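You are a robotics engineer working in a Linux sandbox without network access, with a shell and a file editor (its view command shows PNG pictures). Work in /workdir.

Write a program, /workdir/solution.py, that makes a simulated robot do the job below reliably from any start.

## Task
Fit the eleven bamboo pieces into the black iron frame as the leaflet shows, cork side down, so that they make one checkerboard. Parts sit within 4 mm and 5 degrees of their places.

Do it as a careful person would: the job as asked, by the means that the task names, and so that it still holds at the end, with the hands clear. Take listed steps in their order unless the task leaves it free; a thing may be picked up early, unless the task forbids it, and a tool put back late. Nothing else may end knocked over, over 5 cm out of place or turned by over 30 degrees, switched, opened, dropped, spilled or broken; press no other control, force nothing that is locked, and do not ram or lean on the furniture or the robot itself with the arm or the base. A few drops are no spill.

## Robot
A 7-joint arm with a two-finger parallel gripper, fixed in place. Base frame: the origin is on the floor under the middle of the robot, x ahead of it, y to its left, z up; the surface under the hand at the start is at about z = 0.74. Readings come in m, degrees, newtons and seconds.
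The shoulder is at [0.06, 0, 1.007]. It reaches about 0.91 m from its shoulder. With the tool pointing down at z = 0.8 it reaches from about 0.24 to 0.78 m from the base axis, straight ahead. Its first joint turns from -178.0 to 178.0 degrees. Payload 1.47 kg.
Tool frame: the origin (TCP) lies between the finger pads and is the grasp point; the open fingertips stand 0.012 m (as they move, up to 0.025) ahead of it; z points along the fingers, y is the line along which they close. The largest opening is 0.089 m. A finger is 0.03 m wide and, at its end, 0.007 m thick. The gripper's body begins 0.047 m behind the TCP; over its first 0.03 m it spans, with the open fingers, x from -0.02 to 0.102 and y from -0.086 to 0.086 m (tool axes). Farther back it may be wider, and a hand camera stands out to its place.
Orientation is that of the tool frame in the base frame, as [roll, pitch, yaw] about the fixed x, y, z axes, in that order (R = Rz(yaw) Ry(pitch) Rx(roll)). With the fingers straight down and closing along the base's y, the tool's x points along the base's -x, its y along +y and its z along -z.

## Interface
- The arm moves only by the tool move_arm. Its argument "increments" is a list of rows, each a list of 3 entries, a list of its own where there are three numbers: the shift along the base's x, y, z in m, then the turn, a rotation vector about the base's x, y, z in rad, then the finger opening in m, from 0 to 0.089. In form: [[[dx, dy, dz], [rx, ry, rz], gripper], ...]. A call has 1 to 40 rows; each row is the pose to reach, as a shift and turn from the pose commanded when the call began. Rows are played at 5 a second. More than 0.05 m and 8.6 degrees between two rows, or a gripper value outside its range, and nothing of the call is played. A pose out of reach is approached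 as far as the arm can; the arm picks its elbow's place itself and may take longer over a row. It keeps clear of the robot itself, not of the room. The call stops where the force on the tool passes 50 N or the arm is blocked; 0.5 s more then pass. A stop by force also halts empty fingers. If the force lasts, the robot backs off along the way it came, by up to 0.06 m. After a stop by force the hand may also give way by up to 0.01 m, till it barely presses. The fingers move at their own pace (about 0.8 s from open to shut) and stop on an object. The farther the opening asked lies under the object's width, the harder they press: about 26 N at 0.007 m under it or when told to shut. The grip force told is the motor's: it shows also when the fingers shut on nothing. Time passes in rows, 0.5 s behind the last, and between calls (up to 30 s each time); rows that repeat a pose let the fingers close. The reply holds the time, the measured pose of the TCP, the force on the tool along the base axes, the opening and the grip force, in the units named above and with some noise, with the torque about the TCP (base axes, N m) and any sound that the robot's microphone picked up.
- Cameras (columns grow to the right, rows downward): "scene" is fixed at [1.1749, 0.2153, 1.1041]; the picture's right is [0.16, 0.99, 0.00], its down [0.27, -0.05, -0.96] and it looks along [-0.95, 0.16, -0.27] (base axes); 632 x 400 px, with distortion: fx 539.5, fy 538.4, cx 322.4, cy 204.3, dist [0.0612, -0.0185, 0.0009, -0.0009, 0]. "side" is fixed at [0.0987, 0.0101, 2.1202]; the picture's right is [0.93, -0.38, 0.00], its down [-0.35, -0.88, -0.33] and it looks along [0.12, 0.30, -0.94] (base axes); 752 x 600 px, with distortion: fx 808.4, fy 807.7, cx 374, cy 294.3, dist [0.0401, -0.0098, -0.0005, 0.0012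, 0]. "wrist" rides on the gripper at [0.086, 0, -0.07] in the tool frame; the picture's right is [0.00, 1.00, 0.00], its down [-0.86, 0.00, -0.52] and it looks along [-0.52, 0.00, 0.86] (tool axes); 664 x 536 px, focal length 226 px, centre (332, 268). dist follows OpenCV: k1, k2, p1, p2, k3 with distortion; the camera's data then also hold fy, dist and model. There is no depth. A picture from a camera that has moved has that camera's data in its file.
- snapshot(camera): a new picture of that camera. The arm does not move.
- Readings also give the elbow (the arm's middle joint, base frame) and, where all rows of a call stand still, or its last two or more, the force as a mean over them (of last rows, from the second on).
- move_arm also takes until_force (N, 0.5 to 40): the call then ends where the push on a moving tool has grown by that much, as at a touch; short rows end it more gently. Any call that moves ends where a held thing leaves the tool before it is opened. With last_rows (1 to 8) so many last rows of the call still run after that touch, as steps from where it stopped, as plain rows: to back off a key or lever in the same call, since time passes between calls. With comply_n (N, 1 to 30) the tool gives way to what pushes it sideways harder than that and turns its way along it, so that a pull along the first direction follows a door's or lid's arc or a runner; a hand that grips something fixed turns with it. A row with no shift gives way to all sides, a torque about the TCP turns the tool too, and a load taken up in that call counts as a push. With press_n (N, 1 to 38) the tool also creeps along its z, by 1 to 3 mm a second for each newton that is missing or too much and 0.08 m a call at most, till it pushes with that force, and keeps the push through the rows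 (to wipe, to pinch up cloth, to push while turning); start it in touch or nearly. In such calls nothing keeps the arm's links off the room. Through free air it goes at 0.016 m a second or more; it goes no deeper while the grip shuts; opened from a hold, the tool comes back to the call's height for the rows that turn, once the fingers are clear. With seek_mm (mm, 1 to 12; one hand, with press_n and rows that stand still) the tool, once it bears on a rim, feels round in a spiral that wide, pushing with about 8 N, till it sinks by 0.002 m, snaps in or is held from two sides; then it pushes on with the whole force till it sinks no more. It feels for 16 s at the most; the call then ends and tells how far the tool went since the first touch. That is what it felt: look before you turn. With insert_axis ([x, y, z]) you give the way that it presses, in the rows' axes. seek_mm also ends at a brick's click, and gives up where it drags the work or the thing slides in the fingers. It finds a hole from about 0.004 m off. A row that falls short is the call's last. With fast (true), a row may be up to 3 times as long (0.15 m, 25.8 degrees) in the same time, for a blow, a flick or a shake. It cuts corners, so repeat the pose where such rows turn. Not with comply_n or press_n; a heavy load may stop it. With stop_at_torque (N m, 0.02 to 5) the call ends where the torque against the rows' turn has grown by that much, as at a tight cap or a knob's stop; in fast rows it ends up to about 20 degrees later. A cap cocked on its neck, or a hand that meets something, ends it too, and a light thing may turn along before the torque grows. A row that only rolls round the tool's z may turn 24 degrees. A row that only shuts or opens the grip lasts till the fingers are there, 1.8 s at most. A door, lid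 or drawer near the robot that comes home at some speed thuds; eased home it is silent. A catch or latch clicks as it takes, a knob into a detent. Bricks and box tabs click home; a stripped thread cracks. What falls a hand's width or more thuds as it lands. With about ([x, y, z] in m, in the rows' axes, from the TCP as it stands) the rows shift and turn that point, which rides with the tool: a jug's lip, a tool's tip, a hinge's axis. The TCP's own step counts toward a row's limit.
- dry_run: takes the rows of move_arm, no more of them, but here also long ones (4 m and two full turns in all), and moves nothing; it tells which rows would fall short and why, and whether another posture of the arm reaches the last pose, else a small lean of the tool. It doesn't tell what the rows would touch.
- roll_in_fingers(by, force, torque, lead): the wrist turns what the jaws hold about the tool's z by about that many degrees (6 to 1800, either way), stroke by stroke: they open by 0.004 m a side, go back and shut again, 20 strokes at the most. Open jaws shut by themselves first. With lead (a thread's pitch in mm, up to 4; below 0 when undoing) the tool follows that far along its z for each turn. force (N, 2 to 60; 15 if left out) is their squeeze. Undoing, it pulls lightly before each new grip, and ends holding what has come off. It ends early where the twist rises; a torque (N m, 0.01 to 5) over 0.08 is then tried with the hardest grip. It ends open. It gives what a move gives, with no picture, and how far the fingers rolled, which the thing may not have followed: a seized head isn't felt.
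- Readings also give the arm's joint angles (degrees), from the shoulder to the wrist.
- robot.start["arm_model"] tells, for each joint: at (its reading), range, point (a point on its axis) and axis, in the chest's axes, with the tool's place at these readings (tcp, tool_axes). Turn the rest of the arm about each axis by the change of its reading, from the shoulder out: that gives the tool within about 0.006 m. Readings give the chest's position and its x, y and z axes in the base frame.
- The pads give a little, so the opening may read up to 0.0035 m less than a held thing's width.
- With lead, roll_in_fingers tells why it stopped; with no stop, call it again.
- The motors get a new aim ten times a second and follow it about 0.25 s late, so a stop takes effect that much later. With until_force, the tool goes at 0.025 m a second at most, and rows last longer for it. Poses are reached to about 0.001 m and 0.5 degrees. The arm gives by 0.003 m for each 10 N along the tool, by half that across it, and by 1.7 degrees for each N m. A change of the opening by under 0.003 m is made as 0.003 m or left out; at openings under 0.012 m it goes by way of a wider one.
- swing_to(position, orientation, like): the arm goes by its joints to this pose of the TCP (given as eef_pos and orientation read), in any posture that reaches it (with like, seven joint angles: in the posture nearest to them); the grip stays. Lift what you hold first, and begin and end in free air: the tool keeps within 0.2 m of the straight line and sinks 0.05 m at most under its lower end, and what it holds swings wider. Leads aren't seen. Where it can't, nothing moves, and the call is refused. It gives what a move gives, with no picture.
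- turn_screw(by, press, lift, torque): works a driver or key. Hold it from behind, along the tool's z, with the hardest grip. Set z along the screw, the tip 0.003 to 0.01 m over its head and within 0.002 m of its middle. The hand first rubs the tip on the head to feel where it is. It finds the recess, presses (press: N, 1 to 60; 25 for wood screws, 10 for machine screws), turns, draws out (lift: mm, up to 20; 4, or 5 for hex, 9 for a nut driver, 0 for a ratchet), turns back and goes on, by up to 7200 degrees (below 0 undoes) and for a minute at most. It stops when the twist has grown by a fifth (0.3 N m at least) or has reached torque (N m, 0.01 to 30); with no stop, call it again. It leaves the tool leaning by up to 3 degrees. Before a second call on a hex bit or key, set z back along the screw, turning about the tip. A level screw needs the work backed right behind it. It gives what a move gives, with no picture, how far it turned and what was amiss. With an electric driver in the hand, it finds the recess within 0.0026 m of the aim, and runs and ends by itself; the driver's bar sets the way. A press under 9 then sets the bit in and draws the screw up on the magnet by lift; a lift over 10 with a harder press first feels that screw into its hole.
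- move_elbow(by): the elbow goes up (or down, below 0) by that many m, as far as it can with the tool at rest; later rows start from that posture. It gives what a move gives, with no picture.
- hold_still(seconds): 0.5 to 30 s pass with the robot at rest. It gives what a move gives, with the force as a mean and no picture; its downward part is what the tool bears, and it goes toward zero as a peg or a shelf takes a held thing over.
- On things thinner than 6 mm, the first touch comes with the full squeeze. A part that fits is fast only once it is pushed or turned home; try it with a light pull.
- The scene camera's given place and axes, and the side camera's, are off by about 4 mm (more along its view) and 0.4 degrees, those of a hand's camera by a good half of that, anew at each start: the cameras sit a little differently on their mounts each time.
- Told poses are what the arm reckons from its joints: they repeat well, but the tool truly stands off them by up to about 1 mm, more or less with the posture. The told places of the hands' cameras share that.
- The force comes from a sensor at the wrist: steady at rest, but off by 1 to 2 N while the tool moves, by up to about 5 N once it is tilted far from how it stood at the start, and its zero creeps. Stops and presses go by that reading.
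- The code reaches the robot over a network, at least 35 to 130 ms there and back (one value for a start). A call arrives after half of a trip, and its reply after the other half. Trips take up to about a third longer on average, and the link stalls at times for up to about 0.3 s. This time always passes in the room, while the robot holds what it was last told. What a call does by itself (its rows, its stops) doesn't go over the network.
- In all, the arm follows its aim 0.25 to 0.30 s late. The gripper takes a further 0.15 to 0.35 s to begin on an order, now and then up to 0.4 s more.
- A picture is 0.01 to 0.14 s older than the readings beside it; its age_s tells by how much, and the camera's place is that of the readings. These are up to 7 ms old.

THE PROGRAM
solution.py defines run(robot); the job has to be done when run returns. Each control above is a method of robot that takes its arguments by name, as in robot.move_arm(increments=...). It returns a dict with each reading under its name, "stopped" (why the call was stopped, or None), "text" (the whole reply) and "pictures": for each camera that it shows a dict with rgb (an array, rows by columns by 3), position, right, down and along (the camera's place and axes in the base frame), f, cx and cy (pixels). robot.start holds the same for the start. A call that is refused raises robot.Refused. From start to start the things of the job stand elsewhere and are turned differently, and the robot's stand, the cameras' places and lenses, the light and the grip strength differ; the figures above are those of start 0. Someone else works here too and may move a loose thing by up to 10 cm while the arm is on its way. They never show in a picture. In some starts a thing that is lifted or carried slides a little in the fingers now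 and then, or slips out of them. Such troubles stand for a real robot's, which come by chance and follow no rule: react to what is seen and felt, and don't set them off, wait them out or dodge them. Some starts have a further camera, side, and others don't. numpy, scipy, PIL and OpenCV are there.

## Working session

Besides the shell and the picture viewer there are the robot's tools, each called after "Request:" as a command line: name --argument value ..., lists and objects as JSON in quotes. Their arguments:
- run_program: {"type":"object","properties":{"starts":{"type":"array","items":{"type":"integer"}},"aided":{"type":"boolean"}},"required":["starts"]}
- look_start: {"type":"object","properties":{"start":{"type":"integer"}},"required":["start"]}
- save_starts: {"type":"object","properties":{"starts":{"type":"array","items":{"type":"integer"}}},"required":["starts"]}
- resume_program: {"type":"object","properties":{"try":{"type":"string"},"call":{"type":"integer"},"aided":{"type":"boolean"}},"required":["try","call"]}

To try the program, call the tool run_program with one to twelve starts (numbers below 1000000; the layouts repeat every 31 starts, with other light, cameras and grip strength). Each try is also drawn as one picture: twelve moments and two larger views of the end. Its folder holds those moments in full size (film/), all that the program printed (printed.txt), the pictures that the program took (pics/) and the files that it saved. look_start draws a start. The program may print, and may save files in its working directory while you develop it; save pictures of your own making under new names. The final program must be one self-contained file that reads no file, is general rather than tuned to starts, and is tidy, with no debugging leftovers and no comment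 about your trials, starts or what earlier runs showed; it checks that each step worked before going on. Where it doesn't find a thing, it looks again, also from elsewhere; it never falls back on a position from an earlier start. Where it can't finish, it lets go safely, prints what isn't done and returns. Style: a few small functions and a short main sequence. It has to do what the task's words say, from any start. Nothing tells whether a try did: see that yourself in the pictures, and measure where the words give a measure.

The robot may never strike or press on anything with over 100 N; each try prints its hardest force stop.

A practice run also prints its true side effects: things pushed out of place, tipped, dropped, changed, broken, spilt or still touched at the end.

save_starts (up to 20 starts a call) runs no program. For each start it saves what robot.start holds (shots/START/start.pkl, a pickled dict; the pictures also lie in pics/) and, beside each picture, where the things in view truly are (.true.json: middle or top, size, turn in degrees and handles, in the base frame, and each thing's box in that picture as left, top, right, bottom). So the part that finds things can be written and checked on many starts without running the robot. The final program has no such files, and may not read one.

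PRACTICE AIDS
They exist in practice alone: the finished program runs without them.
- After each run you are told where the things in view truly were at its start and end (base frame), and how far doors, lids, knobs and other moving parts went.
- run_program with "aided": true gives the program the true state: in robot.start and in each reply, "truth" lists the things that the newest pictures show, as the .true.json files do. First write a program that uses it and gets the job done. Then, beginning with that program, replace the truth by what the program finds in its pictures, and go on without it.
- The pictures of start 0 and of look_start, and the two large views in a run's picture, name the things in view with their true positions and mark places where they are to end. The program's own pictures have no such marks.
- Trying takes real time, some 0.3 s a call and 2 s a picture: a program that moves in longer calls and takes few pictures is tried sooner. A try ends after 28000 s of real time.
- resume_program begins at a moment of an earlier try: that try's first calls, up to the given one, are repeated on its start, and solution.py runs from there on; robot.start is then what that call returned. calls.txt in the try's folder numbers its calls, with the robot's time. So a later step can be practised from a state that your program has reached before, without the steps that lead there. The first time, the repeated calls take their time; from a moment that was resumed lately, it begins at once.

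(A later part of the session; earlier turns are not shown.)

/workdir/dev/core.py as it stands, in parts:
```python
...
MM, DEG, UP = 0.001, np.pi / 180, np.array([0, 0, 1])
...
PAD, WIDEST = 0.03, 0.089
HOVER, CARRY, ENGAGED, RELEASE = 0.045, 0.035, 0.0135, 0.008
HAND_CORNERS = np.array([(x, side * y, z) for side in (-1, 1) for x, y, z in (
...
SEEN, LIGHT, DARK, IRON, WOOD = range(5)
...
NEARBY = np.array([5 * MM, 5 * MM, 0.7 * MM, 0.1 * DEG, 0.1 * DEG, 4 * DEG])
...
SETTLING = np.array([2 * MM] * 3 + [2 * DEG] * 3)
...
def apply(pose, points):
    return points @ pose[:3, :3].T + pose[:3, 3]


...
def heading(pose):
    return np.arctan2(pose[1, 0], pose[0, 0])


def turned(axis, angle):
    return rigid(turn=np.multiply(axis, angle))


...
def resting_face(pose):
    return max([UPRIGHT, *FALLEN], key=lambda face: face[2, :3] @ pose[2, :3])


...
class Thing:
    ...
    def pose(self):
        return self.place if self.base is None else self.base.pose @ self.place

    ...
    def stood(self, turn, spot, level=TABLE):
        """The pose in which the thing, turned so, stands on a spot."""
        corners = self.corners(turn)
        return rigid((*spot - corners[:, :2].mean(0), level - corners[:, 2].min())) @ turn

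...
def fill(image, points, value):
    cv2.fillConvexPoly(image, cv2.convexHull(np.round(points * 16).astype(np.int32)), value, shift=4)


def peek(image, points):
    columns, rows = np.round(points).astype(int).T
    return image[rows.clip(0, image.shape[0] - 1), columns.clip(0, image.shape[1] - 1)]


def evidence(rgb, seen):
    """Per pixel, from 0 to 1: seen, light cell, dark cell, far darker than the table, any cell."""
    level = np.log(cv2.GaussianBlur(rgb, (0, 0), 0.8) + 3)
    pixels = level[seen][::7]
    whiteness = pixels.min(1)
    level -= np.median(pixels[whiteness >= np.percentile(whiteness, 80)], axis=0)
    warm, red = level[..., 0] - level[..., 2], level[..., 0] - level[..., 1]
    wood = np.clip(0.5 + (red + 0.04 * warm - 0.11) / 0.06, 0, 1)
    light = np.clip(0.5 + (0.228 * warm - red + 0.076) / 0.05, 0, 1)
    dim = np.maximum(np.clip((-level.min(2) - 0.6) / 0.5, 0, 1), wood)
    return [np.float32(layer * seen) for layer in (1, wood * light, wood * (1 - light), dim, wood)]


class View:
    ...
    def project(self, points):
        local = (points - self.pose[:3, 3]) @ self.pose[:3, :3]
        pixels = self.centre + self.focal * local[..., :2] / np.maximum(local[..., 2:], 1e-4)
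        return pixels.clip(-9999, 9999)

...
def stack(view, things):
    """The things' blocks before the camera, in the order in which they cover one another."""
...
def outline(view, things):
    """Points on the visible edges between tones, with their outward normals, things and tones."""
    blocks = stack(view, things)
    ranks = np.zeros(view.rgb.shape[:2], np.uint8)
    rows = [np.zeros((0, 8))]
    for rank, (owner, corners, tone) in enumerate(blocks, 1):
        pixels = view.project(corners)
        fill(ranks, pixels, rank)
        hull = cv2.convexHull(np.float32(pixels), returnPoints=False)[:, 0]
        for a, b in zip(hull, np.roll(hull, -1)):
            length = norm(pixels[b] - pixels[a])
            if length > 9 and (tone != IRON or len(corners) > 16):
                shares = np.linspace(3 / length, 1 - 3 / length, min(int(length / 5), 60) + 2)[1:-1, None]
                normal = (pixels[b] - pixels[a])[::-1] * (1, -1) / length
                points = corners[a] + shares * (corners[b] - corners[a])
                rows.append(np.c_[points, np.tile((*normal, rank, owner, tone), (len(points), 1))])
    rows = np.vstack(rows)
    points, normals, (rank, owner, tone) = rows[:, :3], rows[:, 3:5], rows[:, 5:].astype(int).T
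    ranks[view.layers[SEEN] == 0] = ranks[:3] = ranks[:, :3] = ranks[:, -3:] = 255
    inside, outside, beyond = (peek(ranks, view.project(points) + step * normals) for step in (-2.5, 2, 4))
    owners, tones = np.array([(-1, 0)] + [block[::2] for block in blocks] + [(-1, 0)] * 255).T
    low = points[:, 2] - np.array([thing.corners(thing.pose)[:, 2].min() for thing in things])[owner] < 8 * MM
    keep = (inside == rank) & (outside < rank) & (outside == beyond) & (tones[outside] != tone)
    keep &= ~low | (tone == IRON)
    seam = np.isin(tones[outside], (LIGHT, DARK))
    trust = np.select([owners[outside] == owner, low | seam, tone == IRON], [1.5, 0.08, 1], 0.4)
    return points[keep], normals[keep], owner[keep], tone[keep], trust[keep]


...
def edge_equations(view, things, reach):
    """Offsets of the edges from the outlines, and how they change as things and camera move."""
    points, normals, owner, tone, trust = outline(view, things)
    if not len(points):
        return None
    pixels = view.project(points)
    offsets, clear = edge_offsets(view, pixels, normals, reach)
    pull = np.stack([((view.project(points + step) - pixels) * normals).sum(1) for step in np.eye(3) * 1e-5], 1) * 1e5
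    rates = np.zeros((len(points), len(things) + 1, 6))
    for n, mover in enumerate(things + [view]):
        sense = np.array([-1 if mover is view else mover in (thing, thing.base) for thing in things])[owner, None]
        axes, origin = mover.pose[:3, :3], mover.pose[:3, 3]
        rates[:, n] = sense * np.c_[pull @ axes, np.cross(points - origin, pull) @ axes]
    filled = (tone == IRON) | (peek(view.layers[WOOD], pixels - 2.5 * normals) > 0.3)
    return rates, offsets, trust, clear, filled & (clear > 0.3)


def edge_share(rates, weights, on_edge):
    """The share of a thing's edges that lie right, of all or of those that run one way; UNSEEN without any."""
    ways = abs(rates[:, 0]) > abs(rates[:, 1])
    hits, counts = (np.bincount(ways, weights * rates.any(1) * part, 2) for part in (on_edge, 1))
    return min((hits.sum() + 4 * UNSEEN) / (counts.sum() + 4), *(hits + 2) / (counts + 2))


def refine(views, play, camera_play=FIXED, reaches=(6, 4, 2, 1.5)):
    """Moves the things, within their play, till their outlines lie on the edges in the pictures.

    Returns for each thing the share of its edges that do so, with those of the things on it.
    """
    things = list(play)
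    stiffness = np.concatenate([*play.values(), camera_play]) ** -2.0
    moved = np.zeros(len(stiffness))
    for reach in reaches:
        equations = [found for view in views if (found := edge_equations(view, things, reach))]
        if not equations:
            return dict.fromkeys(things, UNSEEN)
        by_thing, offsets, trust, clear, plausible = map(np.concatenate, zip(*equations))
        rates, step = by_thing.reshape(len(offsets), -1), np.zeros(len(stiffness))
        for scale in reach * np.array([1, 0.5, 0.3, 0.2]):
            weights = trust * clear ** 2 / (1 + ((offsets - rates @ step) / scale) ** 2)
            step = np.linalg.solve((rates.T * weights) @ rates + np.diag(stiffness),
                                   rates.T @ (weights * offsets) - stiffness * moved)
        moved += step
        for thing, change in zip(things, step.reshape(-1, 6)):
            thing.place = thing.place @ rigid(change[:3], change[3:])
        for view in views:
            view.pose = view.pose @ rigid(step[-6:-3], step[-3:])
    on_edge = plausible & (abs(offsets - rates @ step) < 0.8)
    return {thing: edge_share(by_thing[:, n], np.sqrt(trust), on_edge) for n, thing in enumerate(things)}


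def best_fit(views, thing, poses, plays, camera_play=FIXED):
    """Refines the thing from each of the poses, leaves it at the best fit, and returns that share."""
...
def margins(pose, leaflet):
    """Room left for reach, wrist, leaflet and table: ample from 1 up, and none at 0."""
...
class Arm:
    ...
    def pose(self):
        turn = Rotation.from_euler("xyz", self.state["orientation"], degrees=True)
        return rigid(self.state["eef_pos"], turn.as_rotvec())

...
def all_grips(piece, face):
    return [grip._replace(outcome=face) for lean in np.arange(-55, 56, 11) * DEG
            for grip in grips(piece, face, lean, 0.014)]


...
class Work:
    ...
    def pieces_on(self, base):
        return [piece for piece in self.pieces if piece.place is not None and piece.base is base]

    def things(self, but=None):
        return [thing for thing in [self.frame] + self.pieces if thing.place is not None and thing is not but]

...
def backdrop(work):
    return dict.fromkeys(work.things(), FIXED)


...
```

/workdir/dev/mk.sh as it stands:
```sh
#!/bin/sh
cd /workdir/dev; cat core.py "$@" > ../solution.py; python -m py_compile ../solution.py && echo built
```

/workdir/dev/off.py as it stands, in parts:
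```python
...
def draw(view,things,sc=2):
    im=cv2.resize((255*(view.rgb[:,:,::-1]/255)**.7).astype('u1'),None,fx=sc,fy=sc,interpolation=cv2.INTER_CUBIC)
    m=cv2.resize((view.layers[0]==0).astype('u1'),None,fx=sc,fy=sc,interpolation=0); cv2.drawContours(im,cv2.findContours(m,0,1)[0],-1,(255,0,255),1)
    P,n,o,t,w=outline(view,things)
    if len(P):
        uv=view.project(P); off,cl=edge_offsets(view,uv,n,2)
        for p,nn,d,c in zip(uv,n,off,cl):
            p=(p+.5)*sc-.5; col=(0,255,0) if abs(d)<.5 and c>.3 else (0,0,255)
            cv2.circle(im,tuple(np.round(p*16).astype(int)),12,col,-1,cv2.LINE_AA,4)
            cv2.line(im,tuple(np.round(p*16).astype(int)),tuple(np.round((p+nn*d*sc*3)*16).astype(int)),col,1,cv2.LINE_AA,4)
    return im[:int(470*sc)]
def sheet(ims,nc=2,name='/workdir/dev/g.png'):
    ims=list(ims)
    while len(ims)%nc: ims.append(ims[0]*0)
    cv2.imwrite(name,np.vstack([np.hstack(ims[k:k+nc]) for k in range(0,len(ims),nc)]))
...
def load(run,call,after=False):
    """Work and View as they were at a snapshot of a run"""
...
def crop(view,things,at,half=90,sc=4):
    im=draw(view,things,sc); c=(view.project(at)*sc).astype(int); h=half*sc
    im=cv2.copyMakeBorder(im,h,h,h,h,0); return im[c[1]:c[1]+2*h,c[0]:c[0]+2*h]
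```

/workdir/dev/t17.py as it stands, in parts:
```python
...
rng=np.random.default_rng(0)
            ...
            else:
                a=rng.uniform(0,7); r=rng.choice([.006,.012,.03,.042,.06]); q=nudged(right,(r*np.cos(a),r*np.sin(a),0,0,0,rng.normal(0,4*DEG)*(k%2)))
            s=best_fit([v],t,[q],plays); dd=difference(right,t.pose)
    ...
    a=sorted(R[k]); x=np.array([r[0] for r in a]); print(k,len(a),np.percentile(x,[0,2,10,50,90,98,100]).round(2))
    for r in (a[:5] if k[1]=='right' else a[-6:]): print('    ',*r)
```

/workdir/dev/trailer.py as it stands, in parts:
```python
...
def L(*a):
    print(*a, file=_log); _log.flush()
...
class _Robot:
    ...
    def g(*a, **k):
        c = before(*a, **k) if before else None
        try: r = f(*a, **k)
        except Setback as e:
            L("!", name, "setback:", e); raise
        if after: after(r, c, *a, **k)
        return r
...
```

View /workdir/dev/g.png

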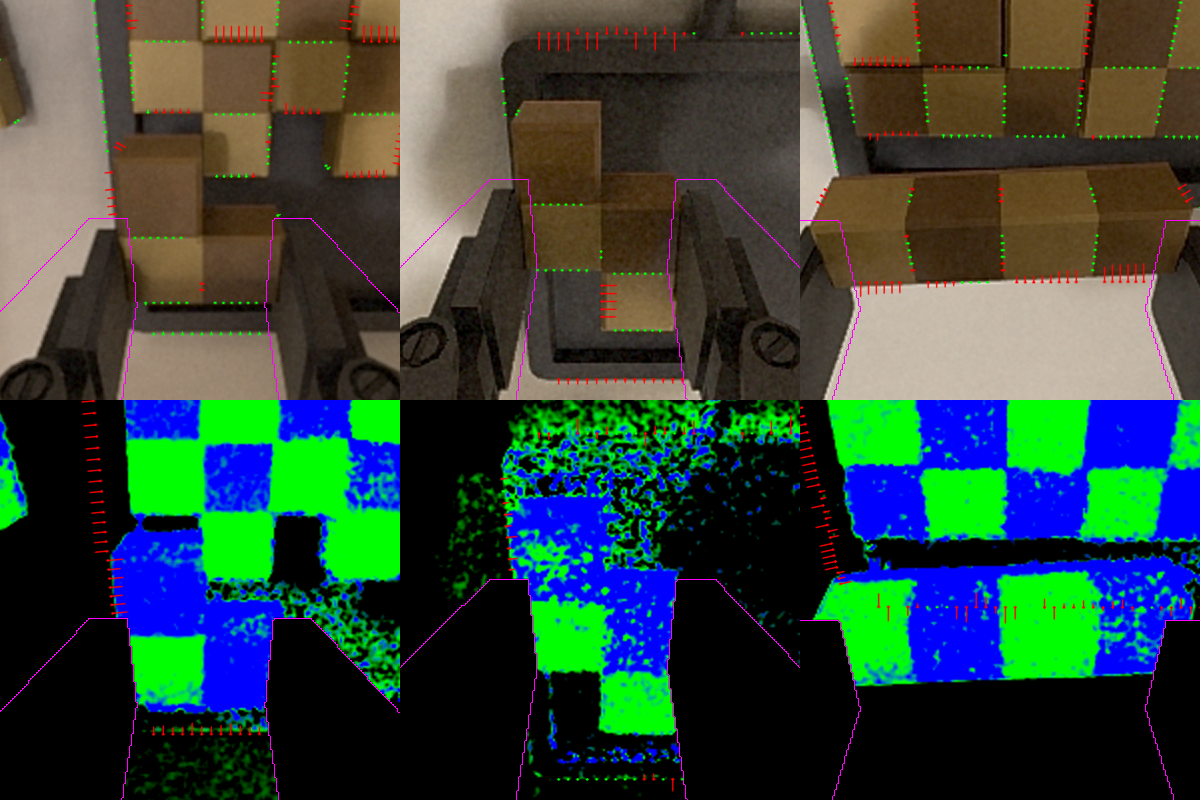

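```bash
cd /workdir/dev; python - <<'E'
s=open('core.py').read()
a='''    filled = (tone == IRON) | (peek(view.layers[WOOD], pixels - 2.5 * normals) > 0.3)
'''
assert a in s
s=s.replace(a,'''    light, dark = (sum(peek(view.layers[shade], pixels - step * normals) for step in (2, 3.5, 5)) / 3
                   for shade in (LIGHT, DARK))
    filled = (tone == IRON) | (np.where(tone == LIGHT, light, dark) > 0.2)
''')
s=s.replace("(abs(offsets - rates @ step) < 0.8)","(abs(offsets - rates @ step) < 1.25)")
s=s.replace("HOVER, CARRY, ENGAGED, RELEASE = 0.045, 0.035,","HOVER, CARRY, ENGAGED, RELEASE = 0.045, 0.042,")
open('core.py','w').write(s)
t=open('t17.py').read()
t=t.replace("    else:\n        ps=","    if kind=='insert' and not w.pieces_on(w.arm) and w.pieces_on(w.frame): jobs.append(('seated',w.pieces_on(w.frame)[-1],SETTLING))\n    if kind=='measure_piece':\n        ps=")
t=t.replace("r=rng.choice([.006,.012,.03,.042,.06])","r=rng.choice([.006,.012,.021,.021,.03,.042]); a=a if r!=.021 else heading(right)+rng.integers(4)*np.pi/2")
t=t.replace("a[:5] if k[1]=='right' else a[-6:]","a[:4] if k[1]=='right' else a[-3:]")
open('t17.py','w').write(t)
E
time python t17.py 013
```

```text
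('frame', 'right') 157 [0.79 0.82 0.86 0.94 0.97 0.98 0.99]
     0.79 013_start26 252 [0.7, 0.4]
     0.8 013_start12 38 [0.3, 0.4]
     0.82 013_start1 208 [0.7, 0.3]
     0.82 013_start9 56 [0.3, 0.3]
('frame', 'wrong') 557 [0.01 0.02 0.04 0.14 0.34 0.51 0.85]
     0.75 013_start12 20 [-10.5, 0.5, 0.3, 0.0, 0.0, 0.1]
     0.78 013_start26 19 [-17.5, -0.0, -0.6, 0.0, -0.0, -0.2]
     0.85 013_start9 96 [-0.7, 9.7, -0.1, -0.0, 0.0, 0.4]
('held', 'off') 4 [0.22 0.24 0.3  0.62 0.9  0.95 0.96]
     0.49 013_start1 524 [0.8, 2.1]
     0.75 013_start1 192 [14.7, 0.5]
     0.96 013_start20 189 [2.9, 0.2]
('held', 'right') 86 [0.52 0.65 0.82 0.93 0.96 0.97 0.97]
     0.52 013_start1 240 [0.3, 0.6]
     0.64 013_start26 19 [0.6, 0.0]
     0.66 013_start26 224 [0.2, 0.1]
     0.68 013_start12 55 [1.0, 0.4]
('held', 'wrong') 139 [0.05 0.05 0.08 0.16 0.82 0.94 0.94]
     0.94 013_start20 300 [2.6, -0.2, 2.1, -0.1, -1.2, 0.0]
     0.94 013_start26 242 [0.2, 3.1, 2.7, 1.7, -0.1, 0.0]
     0.94 013_start9 96 [4.4, 0.2, 6.5, 0.2, -5.2, -0.0]
('lying', 'off') 2 [0.04 0.06 0.12 0.42 0.72 0.78 0.8 ]
     0.04 013_start26 155 [79.7, 0.2]
     0.8 013_start1 518 [1.6, 3.2]
('lying', 'right') 92 [0.74 0.75 0.85 0.94 0.96 0.97 0.97]
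     0.74 013_start26 72 [0.1, 0.0]
     0.75 013_start12 189 [0.5, 0.0]
     0.75 013_start9 34 [0.6, 0.5]
     0.76 013_start26 13 [0.8, 0.5]
('lying', 'wrong') 326 [0.03 0.04 0.05 0.1  0.27 0.4  0.62]
     0.53 013_start20 282 [0.1, 3.4, -0.0, 0.0, 0.0, -8.5]
     0.53 013_start9 177 [-3.9, 41.7, -0.1, -0.0, 0.0, 0.3]
     0.62 013_start9 34 [6.8, -28.7, -0.0, -0.0, -0.0, 0.6]
('seated', 'off') 1 [0.82 0.82 0.82 0.82 0.82 0.82 0.82]
     0.82 013_start1 133 [0.4, 2.1]
('seated', 'right') 66 [0.74 0.77 0.8  0.9  0.95 0.97 0.97]
     0.74 013_start20 250 [1.0, 0.5]
     0.77 013_start12 205 [0.4, 0.1]
     0.77 013_start15 202 [1.2, 0.4]
     0.78 013_start1 549 [1.7, 0.2]
('seated', 'wrong') 236 [0.04 0.04 0.06 0.14 0.4  0.72 0.93]
     0.8 013_start9 160 [-2.6, 29.0, -0.9, 0.3, 1.6, -0.3]
     0.91 013_start26 152 [0.3, 2.6, -2.1, 0.7, 0.2, -1.1]
     0.93 013_start9 121 [-0.5, 2.2, -1.8, 0.7, 0.8, 0.3]
real	2m4.374s
user	4m0.347s
sys	0m0.319s
```

```bash
cd /workdir/dev; sed -i 's/edge_share(by_thing\[:, n\], np.sqrt(trust), on_edge)/edge_share(by_thing[:, n], trust, on_edge)/; s/\*(hits + 2) \/ (counts + 2))/*(hits + 8) \/ (counts + 8))/' core.py; python t17.py 013 | grep -A2 "^("|grep -v "^--"
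```

```text
('frame', 'right') 157 [0.81 0.84 0.87 0.96 0.98 0.99 0.99]
     0.81 013_start26 252 [0.7, 0.4]
     0.83 013_start1 133 [0.7, 0.2]
('frame', 'wrong') 557 [0.03 0.04 0.07 0.18 0.41 0.62 0.8 ]
     0.76 013_start12 20 [-10.5, 0.5, 0.3, 0.0, 0.0, 0.1]
     0.8 013_start26 19 [-17.5, -0.0, -0.6, 0.0, -0.0, -0.2]
('held', 'off') 4 [0.29 0.31 0.4  0.75 0.92 0.95 0.96]
     0.67 013_start1 524 [0.8, 2.1]
     0.83 013_start1 192 [14.7, 0.5]
('held', 'right') 86 [0.57 0.67 0.86 0.94 0.96 0.97 0.97]
     0.57 013_start1 240 [0.3, 0.6]
     0.63 013_start26 224 [0.2, 0.1]
('held', 'wrong') 139 [0.05 0.08 0.12 0.28 0.91 0.95 0.96]
     0.95 013_start26 242 [0.2, 3.1, 2.7, 1.7, -0.1, 0.0]
     0.95 013_start9 96 [4.4, 0.2, 6.5, 0.2, -5.2, -0.0]
('lying', 'off') 2 [0.04 0.06 0.12 0.46 0.8  0.87 0.89]
     0.04 013_start26 155 [79.7, 0.2]
     0.89 013_start1 518 [1.6, 3.2]
('lying', 'right') 92 [0.72 0.76 0.89 0.94 0.96 0.97 0.97]
     0.72 013_start26 72 [0.1, 0.0]
     0.74 013_start9 34 [0.6, 0.5]
('lying', 'wrong') 326 [0.03 0.04 0.05 0.15 0.37 0.52 0.67]
     0.59 013_start26 138 [17.8, 9.1, 0.0, 0.0, 0.0, -2.3]
     0.6 013_start26 72 [14.6, 14.2, 0.2, 0.0, 0.0, 1.6]
('seated', 'off') 1 [0.86 0.86 0.86 0.86 0.86 0.86 0.86]
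     0.86 013_start1 133 [0.4, 2.1]
('seated', 'right') 66 [0.77 0.85 0.88 0.93 0.96 0.97 0.97]
     0.77 013_start15 72 [0.9, 0.4]
     0.84 013_start12 30 [0.4, 0.4]
('seated', 'wrong') 236 [0.03 0.04 0.06 0.2  0.46 0.8  0.94]
     0.87 013_start26 234 [-1.7, -2.3, 1.9, -1.2, 0.3, 4.8]
     0.92 013_start26 152 [0.3, 2.6, -2.1, 0.7, 0.2, -1.1]
```

```bash
cd /workdir/dev; cat > t16.py <<'E'
from off import *
ims=[]
for run,call in [('013_start1',240),('013_start26',224),('013_start26',72),('013_start9',34)]:
    looks=pickle.load(open(f'/workdir/runs/{run}/looks.pkl','rb')); call=max(k for k in looks if k<=call)
    w,v=load(run,call)
    p=(w.pieces_on(w.arm) or [min(w.pieces_on(None),key=lambda p:norm(p.pose[:3,3]-w.arm.pose[:3,3]))])[0]; c=abs(p.place[1,:3]); print(best_fit([v],p,[p.pose],backdrop(w)|{p:np.r_[3*MM-2*MM*c,.2*DEG+3*DEG*c] if p.base else NEARBY}))
    at=p.pose[:3,3]; a=crop(v,w.things(),at,half=75,sc=2)
    v.rgb=255*np.dstack([0*v.layers[0],v.layers[LIGHT],v.layers[DARK]])
    ims.append(np.vstack([a,crop(v,[w.frame],at,half=75,sc=2)]))
sheet(ims,4)
E
python t16.py
```

```text
0.5706106870229007
0.6294758692267775
0.7206405693950177
0.7387173396674585
```

View /workdir/dev/g.png

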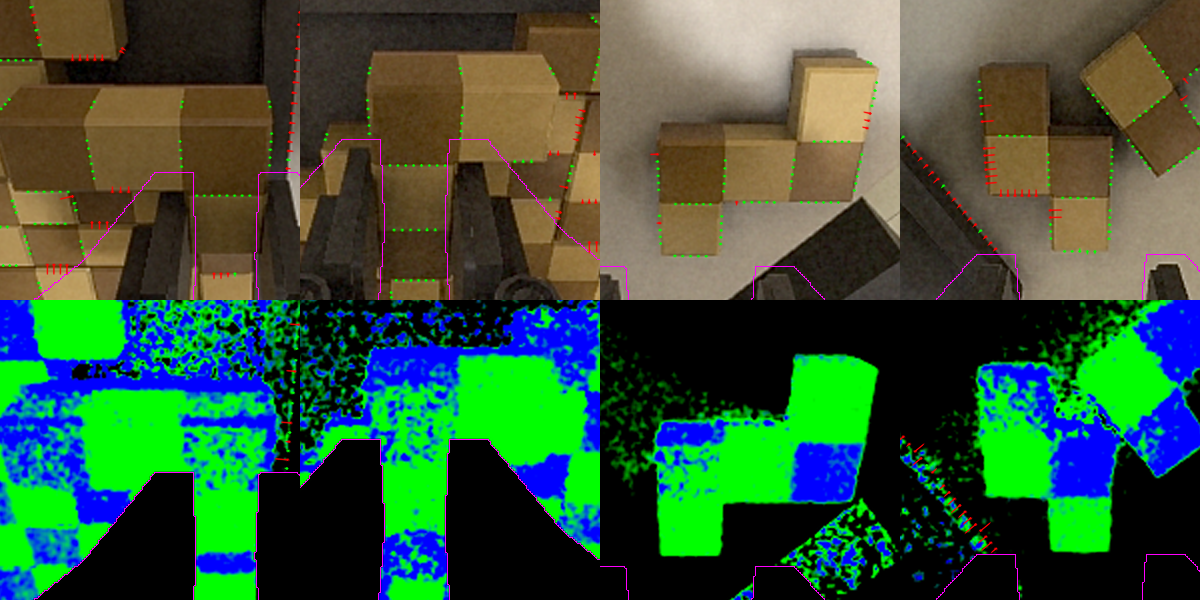

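```bash
cd /workdir/dev; python - <<'E'
s=open('core.py').read()
i=s.index("    light, dark = (sum(peek("); j=s.index("    return rates, offsets")
s=s[:i]+'''    brighter = peek(view.rgb, pixels - 3 * normals).sum(1) > peek(view.rgb, pixels + 3 * normals).sum(1)
    wooden = (peek(view.layers[WOOD], pixels - 2.5 * normals) > 0.3) & (~inner | (brighter == (tone == LIGHT)))
'''+s[j:].replace("filled & (clear > 0.3)","(wooden | (tone == IRON)) & (clear > 0.3)",1)
s=s.replace("points, normals, owner, tone, trust = outline(view, things)","points, normals, owner, tone, inner, trust = outline(view, things)")
a='''    seam = np.isin(tones[outside], (LIGHT, DARK))
    trust = np.select([owners[outside] == owner, low | seam, tone == IRON], [1.5, 0.08, 1], 0.4)
    return points[keep], normals[keep], owner[keep], tone[keep], trust[keep]
'''
assert a in s
s=s.replace(a,'''    inner, seam = owners[outside] == owner, np.isin(tones[outside], (LIGHT, DARK))
    trust = np.select([inner, low | seam, tone == IRON], [1.5, 0.08, 1], 0.4)
    return [values[keep] for values in (points, normals, owner, tone, inner, trust)]
''')
open('core.py','w').write(s)
t=open('off.py').read().replace("P,n,o,t,w=outline","P,n,o,t,_,w=outline"); open('off.py','w').write(t)
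E
cat > t20.py <<'E'
"""colour statistics of cell tops"""
from off import *
ALL=[]
for d in sorted(sum([glob.glob(f'/workdir/runs/{p}*') for p in sys.argv[1:]],[])):
    run=d.split('/')[-1]; looks=pickle.load(open(d+'/looks.pkl','rb')); R={LIGHT:[],DARK:[]}
    for call in sorted(looks)[5::3]:
        w,v=load(run,call); seen=v.layers[SEEN]>0
        level=np.log(cv2.GaussianBlur(v.rgb,(0,0),1.5)+3); px=level[seen][::7]; wh=px.min(1); level-=np.median(px[wh>=np.percentile(wh,80)],axis=0)
        ranks=np.zeros(seen.shape,'u1'); st=stack(v,w.things())
        for k,(o,c,t) in enumerate(st,1): fill(ranks,v.project(c),k)
        for k,(o,c,t) in enumerate(st,1):
            if t==IRON: continue
            p=v.project(np.r_[c[:,:2].mean(0),c[:,2].max()][None])
            if 5<p[0,0]<658 and 5<p[0,1]<530 and peek(ranks,p)[0]==k and peek(seen,p)[0] and peek(v.layers[WOOD],p)[0]>.3:
                l=peek(level,p)[0]; R[t].append((l[0]-l[2],l[0]-l[1],l[1]))
    f=lambda a:np.percentile(.228*a[:,0]-a[:,1]+.076,[2,10,50,90,98]).round(3)
    print(run,'light',f(np.array(R[LIGHT])),'dark',f(np.array(R[DARK]))); ALL+=[(*r,t) for t in R for r in R[t]]
A=np.array(ALL); np.save('cols.npy',A); y=A[:,3]==LIGHT
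for cols in ([0,1],[0,1,2]):
    X=np.c_[A[:,cols],np.ones(len(A))]; b=np.zeros(X.shape[1])
    for _ in range(30):
        p=1/(1+np.exp(-X@b)); b+=np.linalg.solve((X.T*(p*(1-p)))@X+1e-3*np.eye(len(b)),X.T@(y-p)-1e-3*b)
    print((b/-b[1]).round(3),-1/b[1],'errors',np.mean((X@b>0)!=y).round(4))
print('now',np.mean((.228*A[:,0]-A[:,1]+.076>0)!=y))
E
python t20.py 013 011_start0
```

```text
011_start0 light [0.005 0.021 0.046 0.073 0.084] dark [-0.083 -0.07  -0.046 -0.016 -0.005]
013_start1 light [-0.042  0.03   0.049  0.068  0.079] dark [-0.075 -0.061 -0.038 -0.008  0.041]
013_start12 light [0.017 0.026 0.05  0.067 0.073] dark [-0.078 -0.064 -0.032 -0.     0.014]
013_start15 light [0.015 0.026 0.044 0.059 0.066] dark [-0.08  -0.071 -0.038 -0.008  0.002]
013_start20 light [0.02  0.035 0.049 0.064 0.072] dark [-0.074 -0.067 -0.043 -0.012 -0.001]
013_start26 light [0.013 0.025 0.048 0.072 0.085] dark [-0.084 -0.07  -0.041 -0.009  0.008]
013_start9 light [0.    0.022 0.052 0.074 0.085] dark [-0.08  -0.068 -0.038 -0.006  0.017]
[ 0.188 -1.     0.101] 0.008720605707448223 errors 0.0212
[ 0.196 -1.     0.009  0.102] 0.009178426994605762 errors 0.0206
now 0.0335956416464891
```

```bash
cd /workdir/dev; sed -i 's/(0.228 \* warm - red + 0.076)/(0.2 * warm - red + 0.092)/' core.py; python t17.py 013 | grep -A2 "^("|grep -v "^--"; cat > stress2.py <<'E'

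# turns some pieces on their side or over first, to practise righting them
import inspect as _inspect, random as _random
_WANT = {}
def _reverse_tipping(piece, face):
    corners, weight = piece.corners(face), apply(face, piece.boxes.mean((0, 1)))
    for grip, sense in product(all_grips(piece, face), (1, -1)):
        axis = sense * (face @ grip.pose)[:3, 1]
        full = turned(axis, np.pi / 2) @ face
        if full[2, 2] < face[2, 2] - 0.5:
            c = piece.corners(full); foot = c[c[:, 2] < c[:, 2].min() + MM][:, :2]; w = apply(full, piece.boxes.mean((0, 1)))[:2]
            if (foot.min(0) > w - 3 * MM).any() or (foot.max(0) < w + 3 * MM).any() or np.ptp(c[:, 2]) > 0.07: continue
            for angle in (np.pi / 2, 80 * DEG) if face is UPRIGHT and piece.name != "piece 9" else (np.pi / 2, 68 * DEG):
                tipped = turned(axis, angle) @ face
                hand = piece.stood(tipped, np.zeros(2)) @ grip.pose
                if margins(hand, None)[-1] > 0.2:
                    yield grip._replace(cost=grip.cost + 3 * (2 - hand[2, 2] ** 2 - angle), outcome=tipped)
_useful = useful_grips
def useful_grips(work, piece, face):
    if not _WANT:
        _random.seed(int(abs(work.frame.pose[0, 3]) * 200))
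        _WANT.update({p: 0 for p in work.pieces}); _WANT.update({p: _random.choice([1, 1, 2]) for p in _random.sample(work.pieces, 4) + [work.pieces[8]]})
        L("DROP plan", {p.name: n for p, n in _WANT.items() if n})
    if _WANT[piece] and (g := sorted(_reverse_tipping(piece, face), key=lambda g: g.cost)): return g
    _WANT[piece] = 0
    return _useful(work, piece, face)
_set_down = set_down
def set_down(work, piece, outcome):
    if _WANT.get(piece) and outcome is not resting_face(piece.pose): _WANT[piece] -= 1
    _set_down(work, piece, outcome)
E
./mk.sh trailer.py stress2.py
```

```text
('frame', 'right') 157 [0.82 0.84 0.88 0.97 0.99 0.99 0.99]
     0.82 013_start26 252 [0.7, 0.4]
     0.83 013_start1 133 [0.7, 0.2]
('frame', 'wrong') 557 [0.02 0.05 0.08 0.19 0.39 0.61 0.8 ]
     0.76 013_start26 53 [1.3, 21.2, 0.1, -0.0, 0.0, -0.0]
     0.8 013_start26 19 [-17.5, -0.0, -0.6, 0.0, -0.0, -0.2]
('held', 'off') 4 [0.3  0.32 0.41 0.75 0.92 0.95 0.96]
     0.67 013_start1 524 [0.8, 2.1]
     0.83 013_start1 192 [14.7, 0.5]
('held', 'right') 86 [0.86 0.88 0.92 0.96 0.97 0.97 0.97]
     0.86 013_start26 19 [0.6, 0.0]
     0.88 013_start1 280 [0.3, 0.2]
('held', 'wrong') 139 [0.06 0.1  0.14 0.32 0.92 0.95 0.96]
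     0.95 013_start9 96 [4.4, 0.2, 6.5, 0.2, -5.2, -0.0]
     0.95 013_start9 183 [4.0, 0.8, 3.4, 0.1, -2.1, 0.0]
('lying', 'off') 2 [0.04 0.06 0.12 0.44 0.76 0.82 0.84]
     0.04 013_start26 155 [79.7, 0.2]
     0.84 013_start1 518 [1.6, 3.2]
('lying', 'right') 92 [0.86 0.9  0.91 0.95 0.96 0.97 0.97]
     0.86 013_start26 13 [0.8, 0.5]
     0.89 013_start9 34 [0.6, 0.5]
('lying', 'wrong') 326 [0.03 0.04 0.06 0.23 0.41 0.57 0.7 ]
     0.68 013_start12 102 [-7.1, 18.9, -0.0, 0.0, -0.0, 2.8]
     0.7 013_start15 13 [14.3, -15.0, 0.0, -0.0, 0.0, 0.5]
('seated', 'off') 1 [0.86 0.86 0.86 0.86 0.86 0.86 0.86]
     0.86 013_start1 133 [0.4, 2.1]
('seated', 'right') 66 [0.87 0.88 0.9  0.94 0.96 0.97 0.97]
     0.87 013_start9 191 [1.2, 0.3]
     0.88 013_start15 258 [0.3, 0.6]
('seated', 'wrong') 236 [0.04 0.04 0.07 0.25 0.54 0.81 0.94]
     0.87 013_start26 234 [-1.7, -2.3, 1.9, -1.2, 0.3, 4.8]
     0.92 013_start26 152 [0.3, 2.6, -2.1, 0.7, 0.2, -1.1]
built
```

Request:
run_program --starts '[2,3,4,6]' --aided true

```text
start 2: the program ran to its end; ended at 1050 s after 543 calls; force stops 0; side effects: none; picture: runs/014_start2/film.png
truly, at the start (base frame, m): iron frame middle [0.364, 0.518, 0.749], turned -1.0 degrees; long bamboo piece middle [0.447, 0.282, 0.75], turned 170.0 degrees; square bamboo piece middle [0.582, 0.438, 0.75], turned -167.0 degrees; corner bamboo piece middle [0.535, 0.307, 0.75], turned 95.0 degrees; hooked bamboo piece middle [0.453, 0.373, 0.75], turned -102.0 degrees; stepped bamboo piece middle [0.596, 0.543, 0.75], turned 159.0 degrees; tee bamboo piece middle [0.304, 0.325, 0.75], turned -157.0 degrees; notched bamboo piece middle [0.522, 0.564, 0.75], turned 76.0 degrees; thick bamboo piece middle [0.205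, 0.501, 0.75], turned -162.0 degrees; zigzag bamboo piece middle [0.048, 0.543, 0.75], turned -86.0 degrees; angle bamboo piece middle [0.613, 0.311, 0.75], turned 169.0 degrees; crooked bamboo piece middle [0.134, 0.363, 0.75], turned 99.0 degrees; corn holder middle [-0.016, 0.47, 0.749], turned 160.0 degrees; half corn cob middle [-0.06, 0.328, 0.762], turned -10.0 degrees; corn holder middle [-0.057, 0.566, 0.749], turned -165.0 degrees; corn holder middle [-0.103, 0.454, 0.749], turned 120.0 degrees
truly, at the end (base frame, m): iron frame middle [0.364, 0.518, 0.749], turned -1.0 degrees; long bamboo piece middle [0.321, 0.444, 0.758], turned -1.0 degrees; square bamboo piece middle [0.364, 0.474, 0.758], turned -2.0 degrees; corner bamboo piece middle [0.3, 0.497, 0.758], turned -1.0 degrees; hooked bamboo piece middle [0.442, 0.351, 0.75], turned -118.0 degrees; stepped bamboo piece middle [0.301, 0.528, 0.758], turned -1.0 degrees; tee bamboo piece middle [0.427, 0.504, 0.758], turned -1.0 degrees; notched bamboo piece middle [0.417, 0.537, 0.758], turned 0.0 degrees; thick bamboo piece middle [0.205, 0.501, 0.75], turned -162.0 degrees; zigzag bamboo piece middle [0.333, 0.527, 0.758], turned 0.0 degrees; angle bamboo piece middle [0.311, 0.486, 0.758], turned -1.0 degrees; crooked bamboo piece middle [0.375, 0.527, 0.758], turned 0.0 degrees; leaflet middle [0.36, 0.737, 0.873], turned 0.0 degrees
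calls 543 seated 9 cpu 100

start 3: the program ran to its end; ended at 519 s after 277 calls; force stops 0; side effects: none; picture: runs/014_start3/film.png
truly, at the start (base frame, m): iron frame middle [0.369, 0.57, 0.749], turned -3.0 degrees; long bamboo piece middle [0.403, 0.319, 0.75], turned 167.0 degrees; square bamboo piece middle [0.603, 0.603, 0.75], turned 4.0 degrees; corner bamboo piece middle [0.625, 0.395, 0.75], turned -42.0 degrees; hooked bamboo piece middle [0.241, 0.396, 0.75], turned -40.0 degrees; stepped bamboo piece middle [0.541, 0.399, 0.75], turned 45.0 degrees; tee bamboo piece middle [0.094, 0.337, 0.75], turned -19.0 degrees; notched bamboo piece middle [0.512, 0.572, 0.75], turned 78.0 degrees; thick bamboo piece middle [0.175, 0.611, 0.75], turned 41.0 degrees; zigzag bamboo piece middle [0.346, 0.401, 0.75], turned -162.0 degrees; angle bamboo piece middle [0.593, 0.509, 0.75], turned -10.0 degrees; crooked bamboo piece middle [0.114, 0.503, 0.75], turned 19.0 degrees; half corn cob middle [-0.06, 0.378, 0.762], turned -10.0 degrees; corn holder middle [-0.016, 0.52, 0.749], turned 160.0 degrees
truly, at the end (base frame, m): iron frame middle [0.369, 0.57, 0.749], turned -3.0 degrees; long bamboo piece middle [0.403, 0.319, 0.75], turned 167.0 degrees; square bamboo piece middle [0.603, 0.603, 0.75], turned 4.0 degrees; corner bamboo piece middle [0.625, 0.395, 0.75], turned -42.0 degrees; hooked bamboo piece middle [0.241, 0.396, 0.75], turned -40.0 degrees; stepped bamboo piece middle [0.306, 0.582, 0.758], turned -4.0 degrees; tee bamboo piece middle [0.431, 0.554, 0.758], turned -3.0 degrees; notched bamboo piece middle [0.423, 0.586, 0.758], turned -3.0 degrees; thick bamboo piece middle [0.175, 0.611, 0.75],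 turned 41.0 degrees; zigzag bamboo piece middle [0.338, 0.581, 0.758], turned -3.0 degrees; angle bamboo piece middle [0.593, 0.509, 0.75], turned -10.0 degrees; crooked bamboo piece middle [0.38, 0.578, 0.758], turned 176.0 degrees; leaflet middle [0.36, 0.787, 0.873], turned 0.0 degrees
calls 277 seated 5 cpu 80

start 4: the program ran to its end; ended at 640 s after 373 calls; force stops 0; side effects: none; picture: runs/014_start4/film.png
truly, at the start (base frame, m): iron frame middle [0.36, 0.565, 0.749], turned 0.0 degrees; long bamboo piece middle [0.178, 0.47, 0.75], turned -83.0 degrees; square bamboo piece middle [0.397, 0.423, 0.75], turned 53.0 degrees; corner bamboo piece middle [0.617, 0.35, 0.75], turned 171.0 degrees; hooked bamboo piece middle [0.318, 0.398, 0.75], turned -21.0 degrees; stepped bamboo piece middle [0.539, 0.475, 0.75], turned -33.0 degrees; tee bamboo piece middle [0.225, 0.363, 0.75], turned -41.0 degrees; notched bamboo piece middle [0.606, 0.562, 0.75], turned -11.0 degrees; thick bamboo piece middle [0.182, 0.608, 0.75], turned -40.0 degrees; zigzag bamboo piece middle [0.07, 0.716, 0.75], turned -136.0 degrees; angle bamboo piece middle [0.448, 0.335, 0.75], turned 146.0 degrees; crooked bamboo piece middle [0.108, 0.392, 0.75], turned -13.0 degrees; corn holder middle [-0.017, 0.52, 0.749], turned 160.0 degrees; half corn cob middle [-0.06, 0.378, 0.762], turned -10.0 degrees; corn holder middle [-0.103, 0.504, 0.749], turned 120.0 degrees; corn holder middle [-0.057, 0.616, 0.749], turned -165.0 degrees
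truly, at the end (base frame, m): iron frame middle [0.36, 0.565, 0.749], turned 0.0 degrees; long bamboo piece middle [0.317, 0.49, 0.758], turned 0.0 degrees; square bamboo piece middle [0.36, 0.523, 0.758], turned -180.0 degrees; corner bamboo piece middle [0.298, 0.543, 0.758], turned 0.0 degrees; hooked bamboo piece middle [0.381, 0.512, 0.758], turned 0.0 degrees; stepped bamboo piece middle [0.297, 0.574, 0.758], turned 0.0 degrees; tee bamboo piece middle [0.423, 0.553, 0.758], turned -1.0 degrees; notched bamboo piece middle [0.412, 0.585, 0.758], turned 1.0 degrees; thick bamboo piece middle [0.422, 0.511, 0.758], turned 0.0 degrees; zigzag bamboo piece middle [0.329, 0.574, 0.758], turned 0.0 degrees; angle bamboo piece middle [0.308, 0.533, 0.758], turned 0.0 degrees; crooked bamboo piece middle [0.37, 0.575, 0.758], turned 0.0 degrees; leaflet middle [0.36, 0.787, 0.873], turned 0.0 degrees; corn holder middle [-0.017, 0.52, 0.749], turned 160.0 degrees; corn holder middle [-0.057, 0.616, 0.749], turned -165.0 degrees; half corn cob middle [-0.06, 0.378, 0.762], turned -10.0 degrees
calls 373 seated 11 cpu 52

start 6: the program ran to its end; ended at 682 s after 382 calls; force stops 0; side effects: none; picture: runs/014_start6/film.png
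truly, at the start (base frame, m): iron frame middle [0.41, 0.565, 0.749], turned 0.0 degrees; long bamboo piece middle [0.131, 0.549, 0.75], turned -62.0 degrees; square bamboo piece middle [0.539, 0.418, 0.75], turned 133.0 degrees; corner bamboo piece middle [0.557, 0.334, 0.75], turned -90.0 degrees; hooked bamboo piece middle [0.271, 0.373, 0.75], turned -165.0 degrees; stepped bamboo piece middle [0.564, 0.499, 0.75], turned 112.0 degrees; tee bamboo piece middle [0.119, 0.69, 0.75], turned 109.0 degrees; notched bamboo piece middle [0.376, 0.396, 0.75], turned -165.0 degrees; thick bamboo piece middle [0.23, 0.458, 0.75], turned 115.0 degrees; zigzag bamboo piece middle [0.241, 0.596, 0.75], turned -84.0 degrees; angle bamboo piece middle [0.67, 0.377, 0.75], turned -99.0 degrees; crooked bamboo piece middle [0.157, 0.361, 0.75], turned 165.0 degrees; half corn cob middle [-0.01, 0.378, 0.762], turned -10.0 degrees; corn holder middle [0.034, 0.52, 0.749], turned 160.0 degrees
truly, at the end (base frame, m): iron frame middle [0.41, 0.565, 0.749], turned 0.0 degrees; long bamboo piece middle [0.368, 0.492, 0.758], turned 0.0 degrees; square bamboo piece middle [0.41, 0.523, 0.758], turned 180.0 degrees; corner bamboo piece middle [0.347, 0.544, 0.758], turned 0.0 degrees; hooked bamboo piece middle [0.432, 0.512, 0.758], turned 0.0 degrees; stepped bamboo piece middle [0.347, 0.575, 0.758], turned 0.0 degrees; tee bamboo piece middle [0.473, 0.554, 0.758], turned 0.0 degrees; notched bamboo piece middle [0.463, 0.585, 0.758], turned 0.0 degrees; thick bamboo piece middle [0.474, 0.512, 0.758], turned 0.0 degrees; zigzag bamboo piece middle [0.379, 0.575, 0.758], turned 0.0 degrees; angle bamboo piece middle [0.357, 0.534, 0.758], turned 0.0 degrees; crooked bamboo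 piece middle [0.421, 0.575, 0.758], turned 0.0 degrees; leaflet middle [0.421, 0.778, 0.873], turned 0.0 degrees; corn holder middle [0.034, 0.52, 0.749], turned 160.0 degrees; corn holder middle [-0.007, 0.616, 0.749], turned -165.0 degrees; half corn cob middle [-0.01, 0.378, 0.762], turned -10.0 degrees
calls 382 seated 11 cpu 57
```

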